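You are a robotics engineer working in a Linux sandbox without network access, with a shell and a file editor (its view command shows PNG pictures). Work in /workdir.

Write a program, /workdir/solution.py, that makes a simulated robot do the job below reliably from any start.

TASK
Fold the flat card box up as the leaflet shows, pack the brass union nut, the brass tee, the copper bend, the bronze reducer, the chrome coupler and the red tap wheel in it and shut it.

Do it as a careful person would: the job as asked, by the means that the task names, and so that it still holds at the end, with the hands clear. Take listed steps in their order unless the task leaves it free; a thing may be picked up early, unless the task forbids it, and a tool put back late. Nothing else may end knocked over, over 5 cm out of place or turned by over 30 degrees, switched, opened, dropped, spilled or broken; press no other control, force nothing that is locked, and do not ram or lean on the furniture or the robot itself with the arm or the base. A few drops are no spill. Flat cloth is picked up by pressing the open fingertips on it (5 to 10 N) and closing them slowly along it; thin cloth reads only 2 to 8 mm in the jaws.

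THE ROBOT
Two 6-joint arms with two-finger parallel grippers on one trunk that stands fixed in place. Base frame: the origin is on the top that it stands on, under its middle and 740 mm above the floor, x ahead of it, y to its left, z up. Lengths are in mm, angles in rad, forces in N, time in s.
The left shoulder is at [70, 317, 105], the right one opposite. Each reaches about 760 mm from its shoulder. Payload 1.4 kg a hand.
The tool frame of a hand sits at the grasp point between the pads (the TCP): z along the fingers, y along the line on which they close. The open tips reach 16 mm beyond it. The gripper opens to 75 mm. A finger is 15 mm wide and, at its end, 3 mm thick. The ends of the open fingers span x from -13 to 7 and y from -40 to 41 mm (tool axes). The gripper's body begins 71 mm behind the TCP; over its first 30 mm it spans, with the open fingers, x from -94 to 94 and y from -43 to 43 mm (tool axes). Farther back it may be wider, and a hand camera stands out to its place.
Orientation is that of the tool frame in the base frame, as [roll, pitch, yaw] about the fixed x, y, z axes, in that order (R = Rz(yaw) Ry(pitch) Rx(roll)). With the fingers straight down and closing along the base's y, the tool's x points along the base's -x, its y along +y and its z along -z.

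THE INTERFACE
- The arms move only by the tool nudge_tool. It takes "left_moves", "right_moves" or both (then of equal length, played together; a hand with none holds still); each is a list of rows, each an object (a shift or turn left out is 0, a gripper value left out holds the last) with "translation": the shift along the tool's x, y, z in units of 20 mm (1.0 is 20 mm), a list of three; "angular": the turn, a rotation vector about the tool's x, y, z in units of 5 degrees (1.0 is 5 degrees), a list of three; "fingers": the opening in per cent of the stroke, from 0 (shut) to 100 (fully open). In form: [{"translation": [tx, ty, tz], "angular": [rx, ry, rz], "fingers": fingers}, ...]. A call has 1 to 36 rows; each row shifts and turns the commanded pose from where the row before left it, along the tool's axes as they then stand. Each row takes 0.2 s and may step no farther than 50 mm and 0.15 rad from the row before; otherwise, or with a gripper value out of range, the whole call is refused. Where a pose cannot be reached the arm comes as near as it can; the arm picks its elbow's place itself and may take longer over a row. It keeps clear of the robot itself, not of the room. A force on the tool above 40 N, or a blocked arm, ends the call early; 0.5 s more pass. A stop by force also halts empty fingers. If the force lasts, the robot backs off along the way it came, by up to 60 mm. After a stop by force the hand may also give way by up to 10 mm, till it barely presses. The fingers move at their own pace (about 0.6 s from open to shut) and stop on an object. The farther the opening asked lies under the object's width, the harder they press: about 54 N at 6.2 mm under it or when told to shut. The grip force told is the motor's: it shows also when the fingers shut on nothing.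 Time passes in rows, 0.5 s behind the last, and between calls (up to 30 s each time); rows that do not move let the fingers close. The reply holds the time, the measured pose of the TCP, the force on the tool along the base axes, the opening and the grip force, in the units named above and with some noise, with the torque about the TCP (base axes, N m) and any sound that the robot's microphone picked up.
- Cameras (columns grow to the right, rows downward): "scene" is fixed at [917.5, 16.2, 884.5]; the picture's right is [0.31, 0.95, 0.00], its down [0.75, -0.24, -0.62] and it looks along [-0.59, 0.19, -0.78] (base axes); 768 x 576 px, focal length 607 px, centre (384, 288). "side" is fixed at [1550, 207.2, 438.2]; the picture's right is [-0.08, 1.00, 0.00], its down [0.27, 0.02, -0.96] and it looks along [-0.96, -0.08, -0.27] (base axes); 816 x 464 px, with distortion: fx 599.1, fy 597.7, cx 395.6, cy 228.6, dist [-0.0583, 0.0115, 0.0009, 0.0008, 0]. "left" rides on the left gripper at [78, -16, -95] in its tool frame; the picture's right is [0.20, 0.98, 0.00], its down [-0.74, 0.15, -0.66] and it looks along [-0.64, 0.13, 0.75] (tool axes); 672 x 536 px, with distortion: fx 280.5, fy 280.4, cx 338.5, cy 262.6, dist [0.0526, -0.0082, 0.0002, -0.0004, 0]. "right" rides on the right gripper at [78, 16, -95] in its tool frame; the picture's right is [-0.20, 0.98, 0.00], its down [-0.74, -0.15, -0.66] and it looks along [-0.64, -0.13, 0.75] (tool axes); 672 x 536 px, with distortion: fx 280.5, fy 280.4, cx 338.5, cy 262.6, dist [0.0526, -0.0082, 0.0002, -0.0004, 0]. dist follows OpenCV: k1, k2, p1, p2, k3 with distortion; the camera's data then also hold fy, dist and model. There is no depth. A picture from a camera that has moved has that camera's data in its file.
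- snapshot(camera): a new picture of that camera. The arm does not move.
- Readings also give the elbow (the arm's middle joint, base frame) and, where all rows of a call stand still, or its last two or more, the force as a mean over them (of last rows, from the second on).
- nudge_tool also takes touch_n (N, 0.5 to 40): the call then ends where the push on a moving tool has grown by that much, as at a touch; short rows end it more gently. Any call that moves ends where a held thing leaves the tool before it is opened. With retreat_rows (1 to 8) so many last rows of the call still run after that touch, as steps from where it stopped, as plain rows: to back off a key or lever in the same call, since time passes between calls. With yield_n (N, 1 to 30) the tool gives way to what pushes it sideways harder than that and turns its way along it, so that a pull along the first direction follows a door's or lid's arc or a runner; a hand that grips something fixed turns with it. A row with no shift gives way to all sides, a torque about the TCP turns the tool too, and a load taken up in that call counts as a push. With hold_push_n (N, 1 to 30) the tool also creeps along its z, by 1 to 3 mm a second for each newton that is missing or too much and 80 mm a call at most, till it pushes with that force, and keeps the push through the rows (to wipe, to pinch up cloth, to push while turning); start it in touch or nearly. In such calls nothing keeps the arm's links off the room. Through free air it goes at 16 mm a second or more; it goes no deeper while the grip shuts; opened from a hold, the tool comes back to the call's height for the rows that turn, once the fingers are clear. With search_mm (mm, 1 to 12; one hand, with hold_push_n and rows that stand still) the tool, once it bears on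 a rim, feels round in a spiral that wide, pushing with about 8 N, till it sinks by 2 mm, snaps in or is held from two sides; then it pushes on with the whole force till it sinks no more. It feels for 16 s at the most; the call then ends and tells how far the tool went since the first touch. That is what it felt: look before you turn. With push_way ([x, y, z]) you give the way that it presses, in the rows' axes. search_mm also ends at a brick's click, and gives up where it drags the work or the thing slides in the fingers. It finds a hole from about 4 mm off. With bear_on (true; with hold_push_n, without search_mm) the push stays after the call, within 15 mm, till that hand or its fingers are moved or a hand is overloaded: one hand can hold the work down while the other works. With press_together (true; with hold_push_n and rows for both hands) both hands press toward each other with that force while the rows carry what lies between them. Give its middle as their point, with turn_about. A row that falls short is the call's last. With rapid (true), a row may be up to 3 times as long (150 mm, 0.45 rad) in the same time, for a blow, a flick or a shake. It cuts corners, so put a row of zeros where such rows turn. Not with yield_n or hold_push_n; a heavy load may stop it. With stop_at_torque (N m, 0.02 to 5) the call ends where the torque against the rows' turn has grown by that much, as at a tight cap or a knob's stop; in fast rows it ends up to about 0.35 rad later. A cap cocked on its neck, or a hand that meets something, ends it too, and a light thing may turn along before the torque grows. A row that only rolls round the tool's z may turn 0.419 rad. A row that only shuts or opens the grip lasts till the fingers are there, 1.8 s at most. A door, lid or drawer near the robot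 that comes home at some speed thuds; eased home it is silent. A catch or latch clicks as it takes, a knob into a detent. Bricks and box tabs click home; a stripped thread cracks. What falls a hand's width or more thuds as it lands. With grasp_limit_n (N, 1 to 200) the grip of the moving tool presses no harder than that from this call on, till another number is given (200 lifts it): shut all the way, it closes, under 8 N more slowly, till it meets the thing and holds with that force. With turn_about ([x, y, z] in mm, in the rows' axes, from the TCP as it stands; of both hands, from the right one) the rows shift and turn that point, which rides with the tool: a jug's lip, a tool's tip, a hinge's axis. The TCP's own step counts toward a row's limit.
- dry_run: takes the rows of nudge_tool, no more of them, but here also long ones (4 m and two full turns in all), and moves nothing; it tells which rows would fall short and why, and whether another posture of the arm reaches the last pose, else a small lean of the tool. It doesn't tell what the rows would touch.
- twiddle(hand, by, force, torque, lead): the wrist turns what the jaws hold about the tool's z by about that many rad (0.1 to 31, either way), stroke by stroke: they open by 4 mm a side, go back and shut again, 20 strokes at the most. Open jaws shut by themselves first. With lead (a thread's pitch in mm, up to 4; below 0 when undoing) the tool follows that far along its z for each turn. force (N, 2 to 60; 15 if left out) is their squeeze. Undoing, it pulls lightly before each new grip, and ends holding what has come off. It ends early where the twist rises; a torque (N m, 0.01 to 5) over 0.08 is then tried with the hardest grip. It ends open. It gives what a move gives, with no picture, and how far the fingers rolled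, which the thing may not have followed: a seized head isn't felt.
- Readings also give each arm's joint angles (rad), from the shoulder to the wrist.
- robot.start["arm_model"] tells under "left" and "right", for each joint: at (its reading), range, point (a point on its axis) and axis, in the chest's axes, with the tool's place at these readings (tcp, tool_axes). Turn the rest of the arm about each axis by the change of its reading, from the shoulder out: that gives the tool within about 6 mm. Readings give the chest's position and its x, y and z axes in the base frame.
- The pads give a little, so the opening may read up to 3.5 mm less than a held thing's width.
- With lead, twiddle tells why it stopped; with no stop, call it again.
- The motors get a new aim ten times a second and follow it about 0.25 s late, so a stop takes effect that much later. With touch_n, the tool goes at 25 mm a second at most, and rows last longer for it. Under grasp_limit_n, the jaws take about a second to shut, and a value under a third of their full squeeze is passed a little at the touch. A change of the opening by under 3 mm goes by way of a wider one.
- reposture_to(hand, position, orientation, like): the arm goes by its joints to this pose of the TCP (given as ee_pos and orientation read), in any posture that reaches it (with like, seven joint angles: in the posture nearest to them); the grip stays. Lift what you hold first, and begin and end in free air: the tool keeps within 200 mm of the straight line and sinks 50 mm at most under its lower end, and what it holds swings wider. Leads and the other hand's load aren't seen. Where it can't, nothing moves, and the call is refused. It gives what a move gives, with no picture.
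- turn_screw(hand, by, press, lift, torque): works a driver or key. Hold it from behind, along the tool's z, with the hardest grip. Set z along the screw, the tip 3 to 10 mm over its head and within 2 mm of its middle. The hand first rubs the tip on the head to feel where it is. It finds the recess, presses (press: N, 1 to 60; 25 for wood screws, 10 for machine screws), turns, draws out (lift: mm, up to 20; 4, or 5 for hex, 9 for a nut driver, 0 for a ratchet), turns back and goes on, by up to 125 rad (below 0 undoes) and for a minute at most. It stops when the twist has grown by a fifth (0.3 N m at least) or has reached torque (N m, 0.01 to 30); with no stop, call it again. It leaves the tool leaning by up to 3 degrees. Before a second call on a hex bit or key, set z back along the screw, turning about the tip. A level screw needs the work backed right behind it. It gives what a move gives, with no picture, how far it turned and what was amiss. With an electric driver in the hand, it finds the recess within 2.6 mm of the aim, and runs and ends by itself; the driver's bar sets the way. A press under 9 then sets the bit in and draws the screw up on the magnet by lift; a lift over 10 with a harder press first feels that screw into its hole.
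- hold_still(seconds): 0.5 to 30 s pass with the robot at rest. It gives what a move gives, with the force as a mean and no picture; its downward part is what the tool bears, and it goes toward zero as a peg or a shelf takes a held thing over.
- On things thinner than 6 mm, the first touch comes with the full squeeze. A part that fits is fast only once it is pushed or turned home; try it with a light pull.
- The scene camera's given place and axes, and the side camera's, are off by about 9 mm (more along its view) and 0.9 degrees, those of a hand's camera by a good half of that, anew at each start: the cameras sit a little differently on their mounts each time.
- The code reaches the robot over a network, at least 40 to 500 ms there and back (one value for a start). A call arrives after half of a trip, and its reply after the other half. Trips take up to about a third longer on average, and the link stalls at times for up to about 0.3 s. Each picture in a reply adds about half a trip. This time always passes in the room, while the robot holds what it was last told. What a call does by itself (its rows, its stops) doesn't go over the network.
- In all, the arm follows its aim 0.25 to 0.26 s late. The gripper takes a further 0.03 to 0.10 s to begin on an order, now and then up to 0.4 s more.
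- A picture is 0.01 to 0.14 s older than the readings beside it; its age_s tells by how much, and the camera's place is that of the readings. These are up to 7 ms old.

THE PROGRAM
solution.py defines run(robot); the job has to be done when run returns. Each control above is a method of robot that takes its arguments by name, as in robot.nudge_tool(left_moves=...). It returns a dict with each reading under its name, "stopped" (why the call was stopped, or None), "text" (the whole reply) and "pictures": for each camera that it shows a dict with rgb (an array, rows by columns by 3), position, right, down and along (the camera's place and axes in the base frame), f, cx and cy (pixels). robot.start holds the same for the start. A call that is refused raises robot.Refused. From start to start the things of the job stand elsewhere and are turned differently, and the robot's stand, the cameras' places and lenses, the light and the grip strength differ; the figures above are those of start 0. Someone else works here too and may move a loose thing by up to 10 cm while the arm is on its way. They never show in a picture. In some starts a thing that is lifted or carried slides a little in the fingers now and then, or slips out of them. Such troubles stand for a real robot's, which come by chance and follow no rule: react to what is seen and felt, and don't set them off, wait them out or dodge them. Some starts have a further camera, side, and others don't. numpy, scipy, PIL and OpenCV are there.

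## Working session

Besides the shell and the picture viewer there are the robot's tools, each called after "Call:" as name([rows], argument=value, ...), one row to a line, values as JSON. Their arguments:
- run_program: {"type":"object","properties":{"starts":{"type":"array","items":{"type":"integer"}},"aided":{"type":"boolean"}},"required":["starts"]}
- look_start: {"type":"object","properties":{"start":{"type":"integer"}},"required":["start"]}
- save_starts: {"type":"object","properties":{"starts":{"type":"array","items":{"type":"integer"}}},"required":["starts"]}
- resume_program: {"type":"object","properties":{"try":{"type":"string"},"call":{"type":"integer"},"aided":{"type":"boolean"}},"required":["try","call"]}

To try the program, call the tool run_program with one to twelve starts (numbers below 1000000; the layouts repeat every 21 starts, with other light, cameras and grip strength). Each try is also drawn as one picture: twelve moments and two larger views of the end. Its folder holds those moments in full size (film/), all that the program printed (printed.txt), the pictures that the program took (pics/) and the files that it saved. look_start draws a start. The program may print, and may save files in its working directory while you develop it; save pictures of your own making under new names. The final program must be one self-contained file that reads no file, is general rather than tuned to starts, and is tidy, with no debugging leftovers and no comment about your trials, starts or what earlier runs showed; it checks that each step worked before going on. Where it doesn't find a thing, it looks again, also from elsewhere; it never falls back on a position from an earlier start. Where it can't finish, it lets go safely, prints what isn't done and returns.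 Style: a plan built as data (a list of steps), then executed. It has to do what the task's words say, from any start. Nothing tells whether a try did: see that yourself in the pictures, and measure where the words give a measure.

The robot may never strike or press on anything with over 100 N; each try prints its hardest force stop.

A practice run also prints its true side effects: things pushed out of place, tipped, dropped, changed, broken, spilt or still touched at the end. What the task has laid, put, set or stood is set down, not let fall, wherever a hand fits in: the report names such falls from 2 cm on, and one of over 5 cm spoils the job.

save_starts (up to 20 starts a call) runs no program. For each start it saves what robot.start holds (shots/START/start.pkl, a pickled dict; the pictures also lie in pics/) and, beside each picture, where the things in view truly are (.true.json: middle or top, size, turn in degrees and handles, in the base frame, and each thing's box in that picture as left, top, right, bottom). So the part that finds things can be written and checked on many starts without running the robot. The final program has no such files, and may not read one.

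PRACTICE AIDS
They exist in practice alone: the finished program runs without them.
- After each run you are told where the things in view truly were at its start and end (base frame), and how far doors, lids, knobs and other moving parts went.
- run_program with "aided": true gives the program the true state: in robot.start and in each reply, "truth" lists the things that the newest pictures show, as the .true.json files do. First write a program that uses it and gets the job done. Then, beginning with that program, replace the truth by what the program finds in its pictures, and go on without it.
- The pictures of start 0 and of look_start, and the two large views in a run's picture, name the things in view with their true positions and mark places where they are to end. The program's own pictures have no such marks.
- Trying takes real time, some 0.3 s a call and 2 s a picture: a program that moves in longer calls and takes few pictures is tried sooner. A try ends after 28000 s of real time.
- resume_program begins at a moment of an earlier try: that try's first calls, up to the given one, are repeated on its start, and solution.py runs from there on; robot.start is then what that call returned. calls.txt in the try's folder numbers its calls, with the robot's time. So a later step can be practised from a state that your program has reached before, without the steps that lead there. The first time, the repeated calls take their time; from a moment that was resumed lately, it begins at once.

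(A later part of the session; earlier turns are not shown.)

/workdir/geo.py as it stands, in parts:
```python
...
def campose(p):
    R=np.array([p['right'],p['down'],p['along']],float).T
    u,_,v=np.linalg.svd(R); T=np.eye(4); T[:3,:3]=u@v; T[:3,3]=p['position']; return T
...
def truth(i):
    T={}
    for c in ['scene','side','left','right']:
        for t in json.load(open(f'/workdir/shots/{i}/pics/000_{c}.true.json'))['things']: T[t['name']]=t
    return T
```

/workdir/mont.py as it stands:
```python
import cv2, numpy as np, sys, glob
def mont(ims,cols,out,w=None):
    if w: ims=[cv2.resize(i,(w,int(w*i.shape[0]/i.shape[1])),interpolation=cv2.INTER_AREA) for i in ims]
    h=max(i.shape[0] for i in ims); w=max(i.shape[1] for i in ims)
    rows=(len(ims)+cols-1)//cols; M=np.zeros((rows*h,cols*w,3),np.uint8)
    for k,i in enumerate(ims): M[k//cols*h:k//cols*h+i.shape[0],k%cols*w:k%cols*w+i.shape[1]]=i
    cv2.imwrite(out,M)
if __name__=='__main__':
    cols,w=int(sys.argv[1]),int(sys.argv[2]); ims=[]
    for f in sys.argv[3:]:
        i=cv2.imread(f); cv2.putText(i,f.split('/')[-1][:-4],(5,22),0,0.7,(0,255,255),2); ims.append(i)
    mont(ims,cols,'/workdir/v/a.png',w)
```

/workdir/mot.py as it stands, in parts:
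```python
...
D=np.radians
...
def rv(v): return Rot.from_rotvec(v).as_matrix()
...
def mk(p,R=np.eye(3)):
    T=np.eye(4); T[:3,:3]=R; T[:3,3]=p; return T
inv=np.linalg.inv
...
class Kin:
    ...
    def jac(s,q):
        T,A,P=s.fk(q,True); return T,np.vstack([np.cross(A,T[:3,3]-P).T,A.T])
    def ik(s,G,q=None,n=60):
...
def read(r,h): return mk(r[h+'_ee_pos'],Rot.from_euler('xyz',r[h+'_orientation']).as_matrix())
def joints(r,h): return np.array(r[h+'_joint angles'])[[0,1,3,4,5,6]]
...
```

View /workdir/v/a.png

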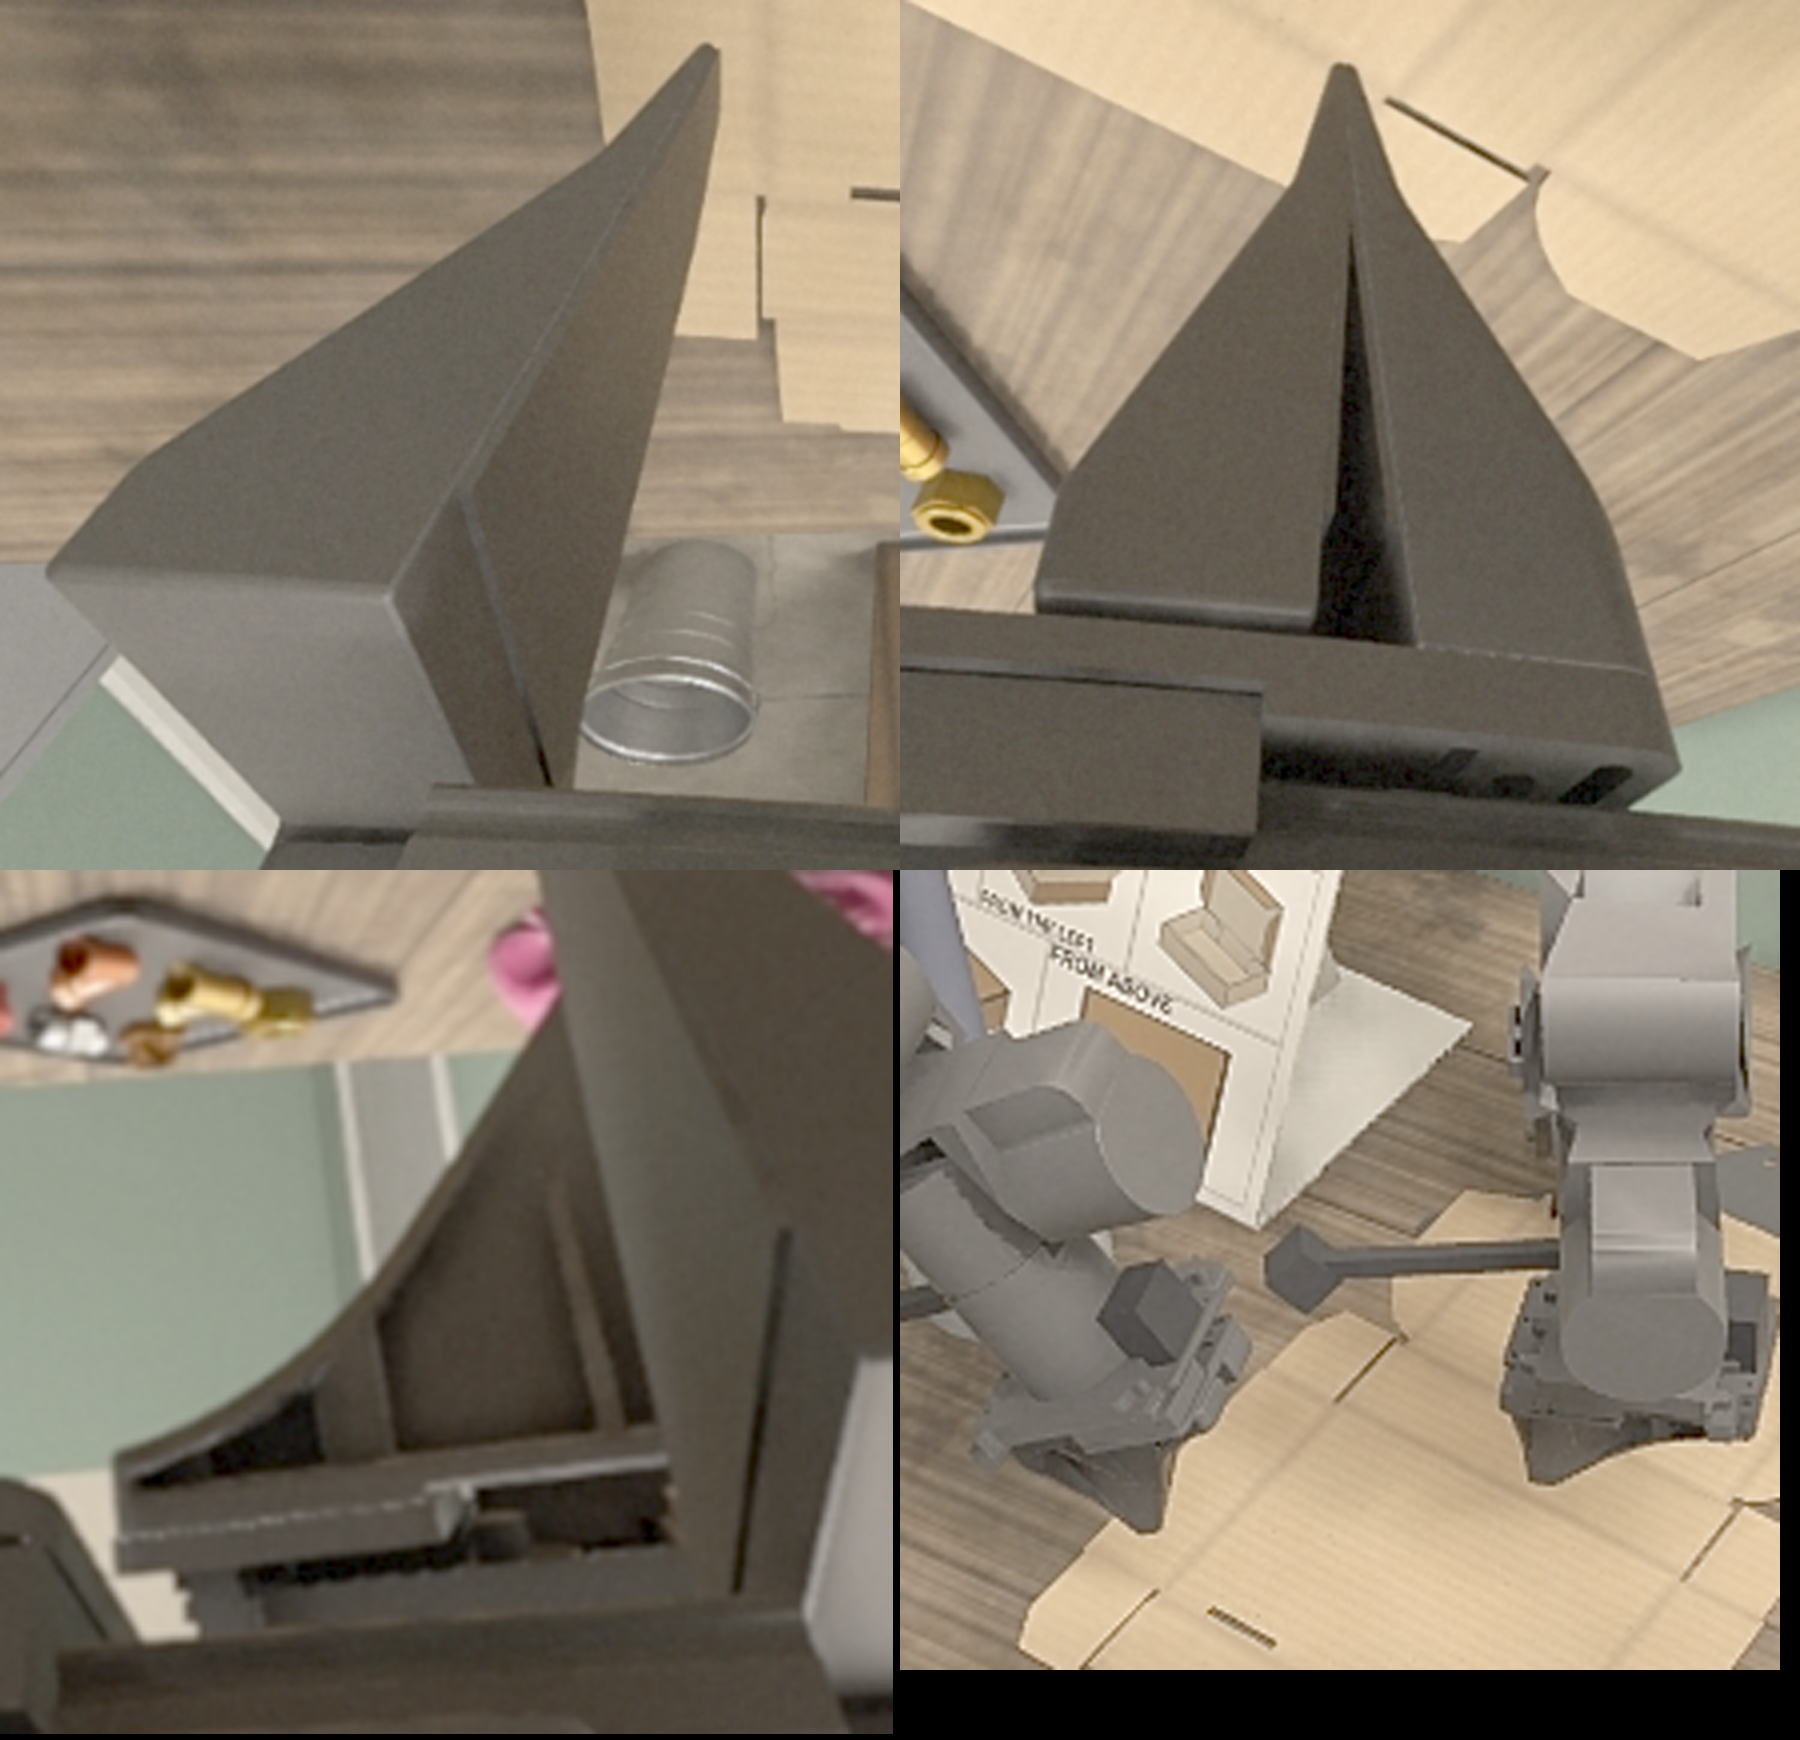

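```bash
cd /workdir; cat > /tmp/t.py <<'E'
import sys; sys.path.insert(0,'/workdir')
from mot import *
log=pickle.load(open('runs/003_start0/log.pkl','rb'))[:28]
st=pickle.load(open('/workdir/shots/0/start.pkl','rb'))
K={h:Kin(st['arm_model'][h],np.array(st['chest position'])) for h in H}
np.set_printoptions(precision=2,suppress=True,linewidth=200)
pq=None
for l in log:
    h=l['cam']; q=joints(l['r'],h); qc,e=K[h].ik(l['cmd'][h],q)
    if pq is not None: print(h,np.degrees(qc-q),np.degrees(q-pq).round(0), l['r'][h+'_contact_force'])
    pq=q
from geo import *
for h,pts,x in (('left',[(255.7,204.7),(347.7,221)],[-7.29,-0.82,4.89,0.61,0.3,0.05]),):
    l=log[2]; p=l['pic']; C=mk(x[:3],rv(D(x[3:])))@inv(read(l['r'],h))@campose(p)
    for (u,v),y in zip(pts,(-38.5,0)):
        n=cv2.undistortPoints(np.array([[[u,v]]],float),np.array([[p['f'],0,p['cx']],[0,p['fy'],p['cy']],[0,0,1]]),np.array(p['dist']))[0,0]
        d=C[:3,:3]@np.r_[n,1]
        print(C[:3,3]+d*(16-C[2,3])/d[2], C[:3,3]+d*(y-C[1,3])/d[1])
E
python3 /tmp/t.py
```

```text
left [ 0.49  0.85 -0.48 -0.17 -0.13  0.39] [15.  1.  0. -1.  0. -0.] [0.4, 0.0, 0.5]
left [ 0.47  0.55  0.55 -0.64 -0.18  0.39] [10.  3.  8. -1.  0.  0.] [0.7, -1.1, 1.2]
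left [-0.25  0.19 -0.23 -0.34 -0.01  0.1 ] [ -6.  16. -20.  -6.  -0.   0.] [-2.6, 2.4, -1.4]
left [-0.43 -0.66  0.49 -0.38 -0.02  0.53] [-7. -5.  8. -2.  0. 63.] [2.0, -1.7, 1.3]
left [ 0.47 -0.41  0.29 -0.26 -0.01 -0.31] [  13.   -0.    0.   -0.    0. -126.] [2.0, -2.8, 1.9]
left [-0.15 -0.31  0.71 -0.72  0.1   0.66] [-20. -21.  30.  -9.  -0. 142.] [1.4, -1.1, -0.6]
left [ 0.32 -0.58  0.87 -0.32  0.1  -0.05] [  20.    0.   -0.   -0.    0. -159.] [0.3, -0.9, 1.5]
left [-0.34  1.03 -0.82  0.4   0.48  0.84] [ 4. 11. -8.  3. 24. 94.] [-1.6, 2.1, -1.1]
left [-0.24  0.75  0.16 -0.1  -0.44 -0.13] [-27.   0.  -1.   1. -48. -29.] [-1.9, 0.2, 0.1]
left [ 0.41  0.57 -0.36 -0.76  0.67  0.91] [ 0.  9. -9. -4. 23. 14.] [-3.3, 1.5, -1.0]
left [ 0.07  0.46  0.05 -0.14  0.27  0.16] [35. -2.  2. -1.  0.  1.] [-1.3, 3.5, -0.8]
left [-0.03 -0.13 -1.    0.52  0.21  0.39] [-21. -11.  -8.  20.   0.  -0.] [-1.8, 0.4, -2.1]
left [-0.17 -0.55  0.98 -0.9   0.27  0.82] [ -7. -16.  13. -13.  -2.  37.] [1.9, -1.5, 2.0]
right [ 0.42  1.08 -1.55  0.83  0.22 -0.18] [ 21.  39. -43.  13.   2. -37.] [-2.3, -2.8, -2.7]
right [ 0.32  0.53 -0.13 -0.7   0.22 -0.11] [10.  4. -6. -7.  0. -0.] [-1.9, -4.5, -2.8]
right [ 0.26  0.23  0.55  0.18  0.22 -0.12] [4. 0. 7. 6. 0. 0.] [-0.4, -0.7, 0.0]
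right [-0.38  0.52 -0.37 -0.42  0.1   0.17] [-13.   5.  -6.  -3.   0.  -0.] [-3.1, -3.0, -0.9]
right [ 0.31 -0.74  0.31 -0.1   0.38 -0.52] [  5.  -6.  12.  -5.   0. -64.] [0.9, 3.0, 0.7]
right [-0.27 -0.84  0.69 -0.49 -0.29  0.51] [-11.   0.  -0.   0.  -0. 127.] [3.7, 5.2, 0.9]
right [ 0.33 -0.87  0.49 -0.52 -0.37 -0.42] [  24.   -6.   17.  -16.    2. -147.] [2.3, 2.6, 0.2]
right [-0.11 -0.69  0.58 -0.4  -0.11  0.4 ] [-13.  -0.  -0.  -0.  -3. 166.] [0.9, 3.0, 0.7]
right [ 0.05  0.84 -0.76  0.41 -0.54 -0.61] [ -3.  12. -18.   9. -25. -93.] [0.2, 0.0, -0.3]
right [ 0.18  1.01 -1.1   0.63  0.63  0.2 ] [18. -0.  0. -0. 51. 19.] [-0.6, -3.6, -0.7]
right [-0.14  1.21 -1.16 -0.36 -0.18 -0.12] [-19.   3.  -3. -14. -25. -10.] [-3.3, -3.5, -0.9]
right [ 0.43 -1.    0.92  0.06 -0.12  0.4 ] [ 12. -16.  25.  10.  -0.  -1.] [1.3, 2.4, 0.9]
right [-0.08  1.23 -1.28  0.33 -0.18  0.11] [ -4.   8. -34.  11.   0.   0.] [-3.0, -3.3, -2.3]
right [ 0.33 -0.61  0.52 -0.56  0.06 -0.5 ] [  4. -13.  22. -18.   2. -40.] [2.6, 2.1, 1.5]
[  5.13 -39.55  16.  ] [  8.05 -38.5   11.24]
[ 5.45  0.26 16.  ] [ 6.47  0.   14.33]
```

```bash
cd /workdir; cat > /tmp/t.py <<'E'
import sys; sys.path.insert(0,'/workdir')
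from mot import *
log=pickle.load(open('runs/003_start0/log.pkl','rb'))[:28]
st=pickle.load(open('/workdir/shots/0/start.pkl','rb'))
K={h:Kin(st['arm_model'][h],np.array(st['chest position'])) for h in H}
np.set_printoptions(precision=2,suppress=True,linewidth=200)
for h in H:
  E=[];Tq=[]
  for l in log:
    if l['cam']!=h: continue
    q=joints(l['r'],h); qc,e=K[h].ik(l['cmd'][h],q); T,J=K[h].jac(q)
    E.append(qc-q); Tq.append(-(J[:3].T@np.array(l['r'][h+'_contact_force'])/1000+J[3:].T@np.array(l['r'][h+'_ft_torque'])))
  E=np.array(E);Tq=np.array(Tq)
  for j in range(6):
    a=np.polyfit(E[:,j],Tq[:,j],1); print(h,j,a,np.std(Tq[:,j]-np.polyval(a,E[:,j])).round(3),np.std(Tq[:,j]).round(3))
E
python3 /tmp/t.py
```

```text
left 0 [ 0.06 -0.01] 0.119 0.119
left 1 [-16.17   0.04] 0.281 0.324
left 2 [48.7 -0.1] 0.651 0.86
left 3 [-22.01  -0.17] 0.508 0.536
left 4 [6.9  0.01] 0.078 0.085
left 5 [-1.54 -0.  ] 0.05 0.051
right 0 [35.9  -0.09] 0.264 0.311
right 1 [-26.66  -0.07] 0.216 0.45
right 2 [63.51  0.07] 0.624 1.106
right 3 [-31.86  -0.13] 0.85 0.889
right 4 [3.74 0.01] 0.131 0.133
right 5 [-9.81 -0.01] 0.081 0.101
```

```bash
cd /workdir; cat > mot2.py <<'E'
import numpy as np, pickle, time, os, math, cv2
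D=np.radians
def rv(v): return cv2.Rodrigues(np.asarray(v,float))[0]
def lg(R):
    w=np.array([R[2,1]-R[1,2],R[0,2]-R[2,0],R[1,0]-R[0,1]])/2; s=np.linalg.norm(w); c=(np.trace(R)-1)/2
    if s<1e-6: return w if c>0 else cv2.Rodrigues(np.ascontiguousarray(R))[0].ravel()
    return w/s*math.atan2(s,c)
def rot(ax,deg): return rv(np.eye(3)['xyz'.index(ax)]*D(deg))
def mk(p,R=np.eye(3)):
    T=np.eye(4); T[:3,:3]=R; T[:3,3]=p; return T
inv=np.linalg.inv
DOWN=np.diag([-1.,1,-1])
def hand(head,pitch=0,roll=0):
    "heading = way the camera looks; pitch>0 fingers lean forward; roll>0 fingers lean to the left"
    return rot('z',head)@rot('y',-pitch)@rot('x',roll)@DOWN
def lean(head,way,amount):
    "heading as in hand(); fingers point toward compass direction way by amount degrees"
    return rv(D(amount)*np.array([np.sin(D(way)),-np.cos(D(way)),0]))@hand(head)
def read(r,h):
    a=np.degrees(r[h+'_orientation']); return mk(r[h+'_ee_pos'],rot('z',a[2])@rot('y',a[1])@rot('x',a[0]))
def joints(r,h): return np.array(r[h+'_joint angles'])[[0,1,3,4,5,6]]
def lerp(A,B,t): return mk(A[:3,3]*(1-t)+B[:3,3]*t,rv(lg(B[:3,:3]@A[:3,:3].T)*t)@A[:3,:3])
def span(A,B,step,turn): return max(np.linalg.norm(A[:3,3]-B[:3,3])/step,np.linalg.norm(lg(A[:3,:3].T@B[:3,:3]))/turn)
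H=('left','right')
np.set_printoptions(precision=1,suppress=True,linewidth=200)
TIP=mk([0,0,16])
class Arm:
    def __init__(s,name,start):
        m=start['arm_model'][name]; chest=np.array(start['chest position']); s.name=name
        k=[0,1,3,4,5,6]
        s.at=np.array(m['at'])[k]; s.ax=np.array(m['axis'])[k]; s.ax/=np.linalg.norm(s.ax,axis=1)[:,None]
        s.pt=np.array(m['point'])[k]+chest; s.rng=np.array(m['range'])[k]
        u,_,v=np.linalg.svd(np.array(m['tool_axes']).T); s.T0=mk(np.array(m['tcp'])+chest,u@v)
        s.x=np.zeros(23); s.lag=D([.36,.8,.8,.5,.4,.45]); s.side=np.zeros(6)
        s.cmd=s.fk(s.at)[0]; s.want=s.at.copy()
    def fk(s,q):
        T=np.eye(4); A=np.empty((6,3));P=np.empty((6,3))
        for i,(a,p,d) in enumerate(zip(s.ax,s.pt,np.asarray(q)-s.at)):
            A[i]=T[:3,:3]@a;P[i]=T[:3,:3]@p+T[:3,3]
            R=rv(a*d); T=T@mk(p-R@p,R)
        return T@s.T0,A,P
    def grav(s,q):
        T,A,P=s.fk(q)
        c=np.array([(P[1]+P[2])/2,(P[2]+P[3])/2,(P[3]+P[4])/2,P[5],(T@[-40,0,-90,1])[:3]]); m=np.array([1.4,1,.45,.4,.7])
        d=((c[None]-P[:,None])*(m*(np.arange(1,6)>=np.arange(6)[:,None]))[...,None]).sum(1)
        return 9.81e-3*(d[:,0]*A[:,1]-d[:,1]*A[:,0])
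    def true(s,q,x=None):
        x=s.x if x is None else x
        T,A,P=s.fk(q+D(x[:6]+x[6:12]*s.grav(q)))
        B=mk(x[12:15],rv(D([x[15],x[16],0])))
        return B@T@mk(x[17:20],rv(D(x[20:23])))@TIP,A,P+x[12:15]
    def ik(s,G,q=None,n=40):
        if q is None:
            d=G[:2,3]-s.pt[0,:2]; q=np.array([np.arctan2(d[1],d[0])*s.ax[0,2],0.5,1.4,1.0,1.57,0.])
            T,A,P=s.fk(q); f=T[:3,0]; g=G[:3,0]; q[5]=np.clip(np.arctan2(np.cross(f,g)@A[5],f@g),-2,2)
        q=np.array(q,float); W=np.r_[1,1,1,100,100,100.]; lo,hi=s.rng[:,0]+.03,s.rng[:,1]-.03
        for i in range(n):
            T,A,P=s.true(q); e=np.r_[G[:3,3]-T[:3,3],lg(G[:3,:3]@T[:3,:3].T)]*W
            if np.linalg.norm(e)<0.05: break
            J=np.vstack([np.cross(A,T[:3,3]-P).T,A.T])*W[:,None]
            dq=np.linalg.solve(J.T@J+9*np.eye(6),J.T@e)
            free=~(((q<=lo)&(dq<0))|((q>=hi)&(dq>0)))
            if not free.all(): J=J*free; dq=np.linalg.solve(J.T@J+9*np.eye(6),J.T@e)
            if np.abs(dq).max()<1e-4: break
            q=np.clip(q+dq*min(1,0.4/np.abs(dq).max()),lo,hi)
        return q,np.linalg.norm(e)
    def row(s,q,still=False):
        if not still: s.side=np.clip(s.side+(q-s.want)/D(.15),-1,1)
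        s.want=q; G=s.fk(q+s.side*s.lag)[0]; d=inv(s.cmd)@G; s.cmd=G
        return {'translation':(d[:3,3]/20).tolist(),'angular':(lg(d[:3,:3])/D(5)).tolist()}
    def aim(s): return s.true(s.want)[0]
class Rig:
    def __init__(s,robot,resume=None):
        s.robot=robot; s.r=robot.start; s.log=[]; s.calls=0; s.B=np.eye(4); s.marks={}
        if resume:
            s.arm,s.B,s.calls=pickle.load(open('/workdir/runs/'+resume[0]+'/marks.pkl','rb'))[resume[1]]
        else: s.arm={h:Arm(h,s.r) for h in H}
    def mark(s,name):
        s.marks[name]=pickle.loads(pickle.dumps((s.arm,s.B,s.calls))); pickle.dump(s.marks,open('marks.pkl','wb')); print('MARK',name,'call',s.calls,'t',s.r['clock'])
    def at(s,h): return s.arm[h].true(joints(s.r,h))[0]
    def atb(s,h): return (inv(s.B)@s.at(h))[:3,3]
    def play(s,paths,grip={},still=False,**kw):
        n=max(len(p) for p in paths.values())
        for i in range(0,n,36):
            a={}
            for h,p in paths.items():
                rows=[s.arm[h].row(p[min(j,len(p)-1)],still) for j in range(i,min(n,i+36))]
                if h in grip: rows[0]['fingers']=float(grip[h])/0.75
                a[h+'_moves']=rows
            s.r=s.robot.nudge_tool(**a,**kw); s.calls+=1
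            short=[l for l in s.r['text'].split('\n') if not l.startswith(('left_','right_','chest','clock')) and 'joints allow' not in l]
            if short: print('!!',short)
            if s.r['stopped'] or any('reach' in l for l in short):
                for h in paths: s.arm[h].cmd=read(s.r,h); s.arm[h].want=joints(s.r,h); s.arm[h].side*=0
                return False
        return True
    def go(s,step=30,turn=0.11,grip={},opt={},**way):
        way={h:[s.B@x for x in (w if isinstance(w,list) else [w])] for h,w in way.items()}
        paths={h:[s.arm[h].want] for h in way}; cur={h:s.arm[h].aim() for h in way}; worst=0
        for k in range(max(len(w) for w in way.values())):
            nxt={h:w[min(k,len(w)-1)] for h,w in way.items()}
            n=max(1,int(np.ceil(max(span(cur[h],nxt[h],step,turn) for h in way)-1e-6)))
            for h in way:
                for i in range(n):
                    q,e=s.arm[h].ik(lerp(cur[h],nxt[h],(i+1)/n),paths[h][-1]); paths[h].append(q); worst=max(worst,e)
            cur=nxt
        if worst>1: print('ik short by %.1f'%worst)
        return s.play({h:p[1:] for h,p in paths.items()},grip,**opt)
    def joint(s,grip={},**goal):
        qs={h:s.arm[h].ik(s.B@G)[0] for h,G in goal.items()}
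        for n in range(1,80):
            paths={h:[s.arm[h].want+(q-s.arm[h].want)*i/n for i in range(n+1)] for h,q in qs.items()}
            if all(span(s.arm[h].fk(a)[0],s.arm[h].fk(b)[0],36,.11)<1 for h,p in paths.items() for a,b in zip(p,p[1:])): break
        return s.play({h:p[1:] for h,p in paths.items()},grip)
    def settle(s,*hs):
        for h in hs:
            a=s.arm[h]; e=a.want-joints(s.r,h); big=np.abs(e)>D(.12)
            a.side=np.where(big,np.where(np.sign(e)==np.sign(a.side),a.side+e/a.lag,np.sign(e)*.9),a.side)
        s.play({h:[s.arm[h].want] for h in hs},still=True)
    def grip(s,**g): return s.play({h:[s.arm[h].want] for h in g},g)
    def tell(s,t=''):
        print(t,*['| %s at %s aim %s F %s w %.1f'%(h[0],s.atb(h),(inv(s.B)@s.arm[h].aim())[:3,3],s.r[h+'_contact_force'],s.r[h+'_gripper_width']) for h in H])
    def snap(s,c,show=True):
        r=s.robot.snapshot(camera=c); p=r['pictures'][c]; s.calls+=1
        s.log.append(dict(cam=c,pic=p,r={k:v for k,v in s.r.items() if k not in('pictures',)},tip={h:s.at(h) for h in H},truth=r.get('truth'),B=s.B.copy()))
        s.truth={t['name']:t for t in r.get('truth') or []}
        if show:
            b=s.truth.get('flat card box',{})
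            print('   ',c,'box',b.get('centre'),b.get('yaw'),b.get('tilt'),{n[14:]:t['now'] for n,t in s.truth.items() if 'now' in t})
        return p
    def rebox(s):
        b=s.truth['flat card box']; s.B=mk([*b['centre'][:2],0],rot('z',b['yaw']))
    def save(s): pickle.dump(s.log,open('log.pkl','wb'))
def dev0(g):
    g.arm['left'].x=np.r_[[0,-.67,-1.63,-2.8,1.77,-4.12],[0,.05,.44,.52,.43,.75],[-10.36,-5.91,1.48,.38,.13],np.zeros(6)]
    g.arm['right'].x=np.r_[[.77,-2.17,.48,.66,1.59,2.39],[0,.1,.13,.41,1.29,.07],[7.17,3.44,-3.77,.24,-.19],np.zeros(6)]
    g.B=mk([254.6,144.3,0],rot('z',40))
E
cat > solution.py <<'E'
import sys; sys.path.insert(0,'/workdir')
from mot2 import *
def run(robot):
    g=Rig(robot); dev0(g)
    RL=hand(-90); RR=lean(45,25,20)
    g.joint(left=mk([300,230,190],hand(-20,15)),right=mk([-150,-100,120],RR),grip=dict(left=0,right=0))
    g.joint(left=mk([160,0,60],RL),right=mk([-30,-20,40],RR)); g.tell()
    g.settle('left','right'); g.tell()
    g.settle('left','right'); g.tell()
    for z in (15,10,7,4,1,-2,-5,-10):
        g.go(left=mk([155,0,z],RL),right=mk([-30,-20,z],RR)); g.tell()
    g.snap('left'); g.snap('scene'); g.mark('down')
    g.go(left=mk([155,0,0],RL)); g.tell()
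    for x in (146,142,138,134):
        g.go(left=mk([x,0,0],RL)); g.tell()
    for z in (4,8,12,16):
        g.go(left=mk([132,0,z],RL)); g.tell(); g.snap('left')
    g.snap('scene'); g.mark('up'); g.save()
E
```

```text
(no output)
```

Call:
run_program(starts=[0], aided=true)

```text
start 0: the program ran to its end; ended at 27 s after 28 calls; force stops 0; side effects: carton is still touched; picture: runs/004_start0/film.png
truly, at the start (base frame, mm): flat card box middle [255.0, 144.0, 2.0], turned 40.0 degrees; brass union nut middle [527.0, 415.0, 12.0], turned -96.0 degrees; flat card box inside top [254.0, 145.0, 3.0], turned 40.0 degrees; brass tee middle [520.0, 353.0, 14.0], turned -96.0 degrees; copper bend middle [514.0, 283.0, 13.0], turned -96.0 degrees; bronze reducer middle [597.0, 408.0, 14.0], turned -96.0 degrees; chrome coupler middle [591.0, 346.0, 14.0], turned -96.0 degrees; red tap wheel middle [585.0, 284.0, 13.0], turned -96.0 degrees; pink t-shirt middle [361.0, 523.0, 35.0], its own corners (two of the hem, then the upper outer ends) [[415.0, 462.0, 2.0], [349.0, 503.0, 1.0], [419.0, 604.0, 1.0], [353.0, 428.0, 3.0]], the middle of its top edge [334.0, 625.0, 2.0], 17% lying open; flat card box right lid wing middle [223.0, 353.0, 2.0], turned to 0.0 degrees (shut 90.0, open 0.0); flat card box lid flap middle [89.0, 344.0, 2.0], turned to 0.0 degrees (shut 90.0, open 0.0); flat card box lid middle [141.0, 281.0, 2.0], turned to -0.0 degrees (shut 90.0, open 0.0); flat card box right back ear middle [289.0, 290.0, 2.0], turned to 0.0 degrees (shut 90.0, open 0.0); flat card box inner wall middle [346.0, 34.0, 2.0], turned to 0.0 degrees (shut 90.0, open 0.0); flat card box back wall middle [197.0, 214.0, 2.0], turned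 to -0.0 degrees (shut 90.0, open 0.0); flat card box left front ear middle [224.0, -5.0, 2.0], turned to -0.0 degrees (shut 90.0, open 0.0)
truly, at the end (base frame, mm): flat card box middle [255.0, 144.0, 2.0], turned 40.0 degrees; brass union nut middle [527.0, 415.0, 12.0], turned -96.0 degrees; flat card box inside top [254.0, 145.0, 3.0], turned 40.0 degrees; brass tee middle [520.0, 353.0, 14.0], turned -96.0 degrees; copper bend middle [514.0, 283.0, 13.0], turned -96.0 degrees; bronze reducer middle [597.0, 408.0, 14.0], turned -96.0 degrees; chrome coupler middle [591.0, 346.0, 14.0], turned -96.0 degrees; red tap wheel middle [585.0, 284.0, 13.0], turned -96.0 degrees; flat card box right side middle [347.0, 220.0, 2.0], turned to 1.0 degrees (shut 90.0, open 0.0); flat card box front wall middle [314.0, 73.0, 2.0], turned to 0.0 degrees (shut 90.0, open 0.0); flat card box left side middle [163.0, 68.0, 2.0], turned to 0.0 degrees (shut 90.0, open 0.0); flat card box right back ear middle [289.0, 290.0, 2.0], turned to 0.0 degrees (shut 90.0, open 0.0); flat card box right front ear middle [407.0, 147.0, 2.0], turned to 0.0 degrees (shut 90.0, open 0.0); flat card box wall top middle [330.0, 53.0, 2.0], turned to -0.0 degrees (shut 90.0, open 0.0); flat card box left front ear middle [224.0, -5.0, 2.0], turned to 0.0 degrees (shut 90.0, open 0.0); flat card box back wall middle [197.0, 215.0, 2.0], turned to 0.0 degrees (shut 90.0, open 0.0)
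truly, parts that move: flat card box right lid wing turns from 90 (shut) to 0 (open) degrees: 0 at the start, 0 to 0 on the way, 0 at the end; flat card box lid flap turns from 90 (shut) to 0 (open) degrees: 0 at the start, 0 to 0 on the way, 0 at the end; flat card box lid turns from 90 (shut) to 0 (open) degrees: -0 at the start, -0 to -0 on the way, -0 at the end; flat card box right back ear turns from 90 (shut) to 0 (open) degrees: 0 at the start, 0 to 0 on the way, 0 at the end; flat card box inner wall turns from 90 (shut) to 0 (open) degrees: 0 at the start, 0 to 0 on the way, 0 at the end; flat card box back wall turns from 90 (shut) to 0 (open) degrees: -0 at the start, -0 to -0 on the way, 0 at the end; flat card box left front ear turns from 90 (shut) to 0 (open) degrees: -0 at the start, -0 to -0 on the way, 0 at the end; flat card box left side turns from 90 (shut) to 0 (open) degrees: 0 at the start, 0 to 0 on the way, 0 at the end
t back ear': 0.0, 'right front ear': 0.0, 'wall top': 0.0, 'left front ear': 0.0, 'back wall': 0.0}
MARK down call 14 t 16.5
 | l at [151.4   1.9   1.6] aim [155.   0.  -0.] F [0.2, 0.5, -0.4] w 0.0 | r at [-31.7 -19.6   3.7] aim [-30. -20. -10.] F [-0.2, -0.8, 10.1] w 0.0
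 | l at [144.8  -0.1   0.4] aim [146.  -0.  -0.] F [3.3, -0.4, 0.5] w 0.0 | r at [-31.5 -19.9   3.8] aim [-30. -20. -10.] F [-0.6, -0.1, 10.4] w 0.0
 | l at [143.2   0.1   0.1] aim [142.   0.   0.] F [3.2, 0.1, 0.0] w 0.0 | r at [-31.5 -19.9   3.8] aim [-30. -20. -10.] F [-1.1, 0.4, 10.3] w 0.0
 | l at [143.    0.2   0.3] aim [138.   0.   0.] F [3.9, 1.1, 0.0] w 0.0 | r at [-31.5 -19.9   3.8] aim [-30. -20. -10.] F [-0.3, -0.6, 10.5] w 0.0
 | l at [142.    0.4   0.5] aim [134.   0.   0.] F [2.5, 1.9, -0.8] w 0.0 | r at [-31.5 -19.9   3.8] aim [-30. -20. -10.] F [-0.2, -0.3, 10.2] w 0.0
 | l at [142.    0.7   3.6] aim [132.   0.   4.] F [1.3, 3.1, -1.9] w 0.0 | r at [-31.5 -19.9   3.8] aim [-30. -20. -10.] F [0.1, -0.5, 10.2] w 0.0
    left box [255.0, 144.0, 2.0] 40.0 0 {'right side': 3.7, 'front wall': 0.0, 'left side': 0.0, 'right back ear': 0.0, 'right front ear': 0.0, 'wall top': -0.0, 'left front ear': 0.0, 'back wall': 0.0}
 | l at [134.7  -0.4   8.9] aim [132.   0.   8.] F [0.3, 0.6, -0.5] w 0.0 | r at [-32.1 -20.2   3.2] aim [-30. -20. -10.] F [-0.1, 0.0, 10.7] w 0.0
    left box [255.0, 144.0, 2.0] 40.0 0 {'right side': 1.0, 'front wall': 0.0, 'left side': 0.0, 'right back ear': 0.0, 'right front ear': 0.0, 'wall top': -0.0, 'left front ear': 0.0, 'back wall': 0.0}
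 | l at [133.1  -0.5  12.9] aim [132.   0.  12.] F [-1.2, 0.7, -1.5] w 0.0 | r at [-31.7 -19.9   3.3] aim [-30. -20. -10.] F [-0.8, -0.9, 9.9] w 0.0
    left box [255.0, 144.0, 2.0] 40.0 0 {'right side': 1.0, 'front wall': 0.0, 'left side': 0.0, 'right back ear': 0.0, 'right front ear': 0.0, 'wall top': -0.0, 'left front ear': 0.0, 'back wall': 0.0}
 | l at [133.1  -0.7  17.3] aim [132.   0.  16.] F [-1.0, 1.2, -0.8] w 0.0 | r at [-31.7 -19.9   3.3] aim [-30. -20. -10.] F [-0.1, 0.0, 10.0] w 0.0
    left box [255.0, 144.0, 2.0] 40.0 0 {'right side': 1.0, 'front wall': 0.0, 'left side': 0.0, 'right back ear': 0.0, 'right front ear': 0.0, 'wall top': -0.0, 'left front ear': 0.0, 'back wall': 0.0}
    scene box [255.0, 144.0, 2.0] 40.0 0 {'right side': 1.0, 'front wall': 0.0, 'left side': 0.0, 'right back ear': 0.0, 'right front ear': 0.0, 'wall top': -0.0, 'left front ear': 0.0, 'back wall': 0.0}
MARK up call 28 t 26.4
```

```bash
cd /workdir; head -14 runs/004_start0/printed.txt; cat > solution.py <<'E'
import sys; sys.path.insert(0,'/workdir')
from mot2 import *
def run(robot):
    g=Rig(robot,('004_start0','down'))
    for tilt in (25,40):
        RL=lean(-90,180,tilt)
        g.go(left=[mk([160,0,25],RL),mk([155,0,4],RL),mk([152,0,-3],RL)]); g.tell()
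        for x in (142,134,126):
            g.go(left=mk([x,0,-2],RL)); g.tell()
        g.snap('left')
        for z in (4,8,16):
            g.go(left=mk([126,0,z],RL),step=3); g.tell(); g.snap('left')
        if g.truth['flat card box right side']['now']>10: break
    g.snap('scene'); g.mark('up'); g.save()
E
```

```text
 | l at [159.   -0.2  57.6] aim [160.  -0.  60.] F [0.6, -0.5, 1.3] w 0.0 | r at [-29.7 -19.4  39.9] aim [-30. -20.  40.] F [-1.4, -3.4, -0.5] w 0.0
 | l at [160.1   1.1  56.7] aim [160.  -0.  60.] F [3.1, -0.9, 0.6] w 0.0 | r at [-28.7 -18.9  39.1] aim [-30. -20.  40.] F [1.9, 4.4, 0.6] w 0.0
 | l at [159.8   0.4  59.1] aim [160.  -0.  60.] F [-0.3, 0.0, -1.0] w 0.0 | r at [-33.7 -21.6  37.8] aim [-30. -20.  40.] F [-0.1, 0.2, -1.4] w 0.0
 | l at [151.2   0.4  11.9] aim [155.  -0.  15.] F [0.5, 1.1, 0.9] w 0.0 | r at [-31.3 -19.3  11.9] aim [-30. -20.  15.] F [-0.7, -2.3, 0.2] w 0.0
 | l at [150.8   1.1   6.8] aim [155.  -0.  10.] F [0.1, -0.2, 0.2] w 0.0 | r at [-31.2 -20.3   6.9] aim [-30. -20.  10.] F [0.8, -1.5, 0.4] w 0.0
 | l at [151.2   0.6   3.4] aim [155.  -0.   7.] F [0.3, 0.3, 1.2] w 0.0 | r at [-31.2 -20.3   5.3] aim [-30. -20.   7.] F [-0.2, -0.3, 0.7] w 0.0
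 | l at [151.1   0.7   1.5] aim [155.  -0.   4.] F [0.9, 0.1, 0.2] w 0.0 | r at [-31.5 -20.4   3.9] aim [-30. -20.   4.] F [-0.4, 0.1, 3.5] w 0.0
 | l at [151.2   0.6  -0.3] aim [155.  -0.   1.] F [0.1, 1.0, 3.4] w 0.0 | r at [-31.5 -20.4   3.9] aim [-30. -20.   1.] F [0.2, 0.5, 7.1] w 0.0
 | l at [151.2   0.6  -0.3] aim [155.  -0.  -2.] F [0.4, 0.5, 5.2] w 0.0 | r at [-31.5 -20.5   3.7] aim [-30. -20.  -2.] F [0.4, 0.7, 8.4] w 0.0
 | l at [151.2   0.6  -0.3] aim [155.  -0.  -5.] F [-0.3, 0.0, 7.0] w 0.0 | r at [-31.  -20.2   4.2] aim [-30. -20.  -5.] F [-0.6, 1.1, 9.6] w 0.0
 | l at [151.5   0.2  -0.4] aim [155.  -0. -10.] F [2.1, -0.8, 10.1] w 0.0 | r at [-31.3 -20.3   3.7] aim [-30. -20. -10.] F [-0.4, -0.5, 11.6] w 0.0
    left box [255.0, 144.0, 2.0] 40.0 0 {'right side': 0.0, 'front wall': 0.0, 'left side': 0.0, 'right back ear': 0.0, 'right front ear': 0.0, 'wall top': 0.0, 'left front ear': 0.0, 'back wall': 0.0}
    scene box [255.0, 144.0, 2.0] 40.0 0 {'right side': 0.0, 'front wall': 0.0, 'left side': 0.0, 'right back ear': 0.0, 'right front ear': 0.0, 'wall top': 0.0, 'left front ear': 0.0, 'back wall': 0.0}
MARK down call 14 t 16.5
```

Call:
resume_program(try="004_start0", call=14, aided=true)

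```text
start 0: the program ran to its end; ended at 38 s after 23 calls; force stops 0; side effects: carton is still touched; picture: runs/005_start0/film.png
truly, at the start (base frame, mm): flat card box middle [255.0, 144.0, 2.0], turned 40.0 degrees; brass union nut middle [527.0, 415.0, 12.0], turned -96.0 degrees; flat card box inside top [254.0, 145.0, 3.0], turned 40.0 degrees; brass tee middle [520.0, 353.0, 14.0], turned -96.0 degrees; copper bend middle [514.0, 283.0, 13.0], turned -96.0 degrees; bronze reducer middle [597.0, 408.0, 14.0], turned -96.0 degrees; chrome coupler middle [591.0, 346.0, 14.0], turned -96.0 degrees; red tap wheel middle [585.0, 284.0, 13.0], turned -96.0 degrees; pink t-shirt middle [361.0, 523.0, 35.0], its own corners (two of the hem, then the upper outer ends) [[415.0, 462.0, 2.0], [349.0, 503.0, 1.0], [419.0, 604.0, 1.0], [353.0, 428.0, 3.0]], the middle of its top edge [334.0, 625.0, 2.0], 17% lying open; flat card box right lid wing middle [223.0, 353.0, 2.0], turned to 0.0 degrees (shut 90.0, open 0.0); flat card box lid flap middle [89.0, 344.0, 2.0], turned to 0.0 degrees (shut 90.0, open 0.0); flat card box lid middle [141.0, 281.0, 2.0], turned to -0.0 degrees (shut 90.0, open 0.0); flat card box right back ear middle [289.0, 290.0, 2.0], turned to 0.0 degrees (shut 90.0, open 0.0); flat card box inner wall middle [346.0, 34.0, 2.0], turned to 0.0 degrees (shut 90.0, open 0.0); flat card box back wall middle [197.0, 214.0, 2.0], turned to -0.0 degrees (shut 90.0, open 0.0); flat card box left front ear middle [224.0, -5.0, 2.0], turned to -0.0 degrees (shut 90.0, open 0.0)
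truly, at the end (base frame, mm): flat card box middle [255.0, 144.0, 2.0], turned 40.0 degrees; brass union nut middle [527.0, 415.0, 12.0], turned -96.0 degrees; flat card box inside top [254.0, 145.0, 3.0], turned 40.0 degrees; brass tee middle [520.0, 353.0, 14.0], turned -96.0 degrees; copper bend middle [514.0, 283.0, 13.0], turned -96.0 degrees; bronze reducer middle [597.0, 408.0, 14.0], turned -96.0 degrees; chrome coupler middle [591.0, 346.0, 14.0], turned -96.0 degrees; red tap wheel middle [585.0, 284.0, 13.0], turned -96.0 degrees; flat card box right side middle [347.0, 220.0, 2.0], turned to -0.0 degrees (shut 90.0, open 0.0); flat card box front wall middle [314.0, 73.0, 2.0], turned to 0.0 degrees (shut 90.0, open 0.0); flat card box left side middle [163.0, 68.0, 2.0], turned to 0.0 degrees (shut 90.0, open 0.0); flat card box right back ear middle [288.0, 290.0, 2.0], turned to 0.0 degrees (shut 90.0, open 0.0); flat card box right front ear middle [407.0, 147.0, 2.0], turned to 0.0 degrees (shut 90.0, open 0.0); flat card box wall top middle [330.0, 53.0, 2.0], turned to -0.0 degrees (shut 90.0, open 0.0); flat card box left front ear middle [224.0, -5.0, 2.0], turned to 0.0 degrees (shut 90.0, open 0.0); flat card box back wall middle [196.0, 215.0, 2.0], turned to 0.0 degrees (shut 90.0, open 0.0)
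truly, parts that move: flat card box right lid wing turns from 90 (shut) to 0 (open) degrees: 0 at the start, 0 to 0 on the way, 0 at the end; flat card box lid flap turns from 90 (shut) to 0 (open) degrees: 0 at the start, 0 to 0 on the way, 0 at the end; flat card box lid turns from 90 (shut) to 0 (open) degrees: -0 at the start, -0 to -0 on the way, -0 at the end; flat card box right back ear turns from 90 (shut) to 0 (open) degrees: 0 at the start, 0 to 0 on the way, 0 at the end; flat card box inner wall turns from 90 (shut) to 0 (open) degrees: 0 at the start, 0 to 0 on the way, 0 at the end; flat card box back wall turns from 90 (shut) to 0 (open) degrees: -0 at the start, -0 to -0 on the way, 0 at the end; flat card box left front ear turns from 90 (shut) to 0 (open) degrees: -0 at the start, -0 to -0 on the way, 0 at the end; flat card box left side turns from 90 (shut) to 0 (open) degrees: 0 at the start, 0 to 0 on the way, 0 at the end
, -0.9] w 0.0 | r at [-31.6 -20.1   3.3] aim [-30. -20. -10.] F [-1.1, -1.2, 9.6] w 0.0
    left box [255.0, 144.0, 2.0] 40.0 0 {'right side': 0.0, 'front wall': 0.0, 'left side': 0.0, 'right back ear': 0.0, 'right front ear': 0.0, 'wall top': -0.0, 'left front ear': 0.0, 'back wall': 0.0}
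ik short by 20.2
 | l at [150.5  -0.4   1.7] aim [149.3   1.   -5.6] F [0.2, 1.8, 3.0] w 0.0 | r at [-31.4 -20.    4.2] aim [-30. -20. -10.] F [-0.5, 0.9, 10.2] w 0.0
ik short by 10.6
 | l at [144.1   0.2   1.8] aim [139.7   0.9  -4.3] F [5.1, 2.2, 3.6] w 0.0 | r at [-31.2 -19.9   4.2] aim [-30. -20. -10.] F [-0.6, -1.3, 9.7] w 0.0
ik short by 8.9
 | l at [143.    0.4   1.6] aim [132.1   0.8  -3.9] F [5.8, 3.3, 3.2] w 0.0 | r at [-31.2 -19.9   4.2] aim [-30. -20. -10.] F [-0.8, -0.5, 10.4] w 0.0
ik short by 7.2
 | l at [142.3   0.2   2.1] aim [124.5   0.6  -3.6] F [8.8, 4.1, 4.8] w 0.0 | r at [-31.2 -19.9   4.2] aim [-30. -20. -10.] F [-0.6, -1.1, 10.5] w 0.0
    left box [255.0, 144.0, 2.0] 40.0 0 {'right side': 0.0, 'front wall': 0.0, 'left side': 0.0, 'right back ear': 0.0, 'right front ear': 0.0, 'wall top': -0.0, 'left front ear': 0.0, 'back wall': 0.0}
ik short by 8.5
 | l at [142.    0.7   2. ] aim [124.2   0.7   2.1] F [6.6, 3.4, 3.4] w 0.0 | r at [-31.6 -20.5   3.7] aim [-30. -20. -10.] F [-0.3, -1.0, 10.2] w 0.0
    left box [255.0, 144.0, 2.0] 40.0 0 {'right side': 0.0, 'front wall': 0.0, 'left side': 0.0, 'right back ear': 0.0, 'right front ear': 0.0, 'wall top': -0.0, 'left front ear': 0.0, 'back wall': 0.0}
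ik short by 9.4
 | l at [141.7   0.4   2.7] aim [124.    0.7   5.9] F [6.6, 3.9, 1.4] w 0.0 | r at [-31.6 -20.5   3.7] aim [-30. -20. -10.] F [-1.3, -0.2, 10.3] w 0.0
    left box [255.0, 144.0, 2.0] 40.0 0 {'right side': 0.0, 'front wall': 0.0, 'left side': 0.0, 'right back ear': 0.0, 'right front ear': 0.0, 'wall top': -0.0, 'left front ear': 0.0, 'back wall': 0.0}
ik short by 11.2
 | l at [124.8   3.7  11.4] aim [123.7   0.8  13.4] F [2.4, 0.4, 0.3] w 0.0 | r at [-31.6 -20.5   3.7] aim [-30. -20. -10.] F [-0.6, 0.6, 9.6] w 0.0
    left box [255.0, 144.0, 2.0] 40.0 0 {'right side': -0.0, 'front wall': 0.0, 'left side': 0.0, 'right back ear': 0.0, 'right front ear': 0.0, 'wall top': -0.0, 'left front ear': 0.0, 'back wall': 0.0}
    scene box [255.0, 144.0, 2.0] 40.0 0 {'right side': -0.0, 'front wall': 0.0, 'left side': 0.0, 'right back ear': 0.0, 'right front ear': 0.0, 'wall top': -0.0, 'left front ear': 0.0, 'back wall': 0.0}
MARK up call 37 t 36.9
```

```bash
cd /workdir; cut -c1-100 runs/005_start0/printed.txt | head -14; python3 mont.py 2 760 $(ls runs/005_start0/pics/*.png | tail -9 | sed -n '1p;3p;5p;9p')
```

```text
 | l at [152.2   0.2   1.1] aim [152.  -0.  -3.] F [5.3, 0.3, 6.4] w 0.0 | r at [-31.5 -19.9   3.8] 
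 | l at [148.8  -0.3   1.2] aim [142.   0.  -2.] F [4.4, 2.6, 3.6] w 0.0 | r at [-31.5 -19.9   3.8] 
 | l at [142.2  -1.3   1.1] aim [134.   0.  -2.] F [5.2, 2.0, 3.8] w 0.0 | r at [-31.5 -19.9   3.8] 
 | l at [142.4  -1.5   1.9] aim [126.   0.  -2.] F [5.9, 2.9, 4.5] w 0.0 | r at [-31.5 -19.9   3.8] 
    left box [255.0, 144.0, 2.0] 40.0 0 {'right side': 0.0, 'front wall': 0.0, 'left side': 0.0, 'ri
 | l at [131.   -3.8   7.9] aim [126.   0.   4.] F [-0.3, -0.5, -0.6] w 0.0 | r at [-31.7 -19.9   3.
    left box [255.0, 144.0, 2.0] 40.0 0 {'right side': -0.0, 'front wall': 0.0, 'left side': 0.0, 'r
 | l at [126.3  -1.2  10.5] aim [126.   0.   8.] F [-0.5, 0.6, -1.8] w 0.0 | r at [-31.7 -19.9   3.3
    left box [255.0, 144.0, 2.0] 40.0 0 {'right side': 0.0, 'front wall': 0.0, 'left side': 0.0, 'ri
 | l at [126.3  -1.7  16.4] aim [126.   0.  16.] F [-2.1, 0.7, -0.9] w 0.0 | r at [-31.6 -20.1   3.3
    left box [255.0, 144.0, 2.0] 40.0 0 {'right side': 0.0, 'front wall': 0.0, 'left side': 0.0, 'ri
ik short by 20.2
 | l at [150.5  -0.4   1.7] aim [149.3   1.   -5.6] F [0.2, 1.8, 3.0] w 0.0 | r at [-31.4 -20.    4.
ik short by 10.6
```

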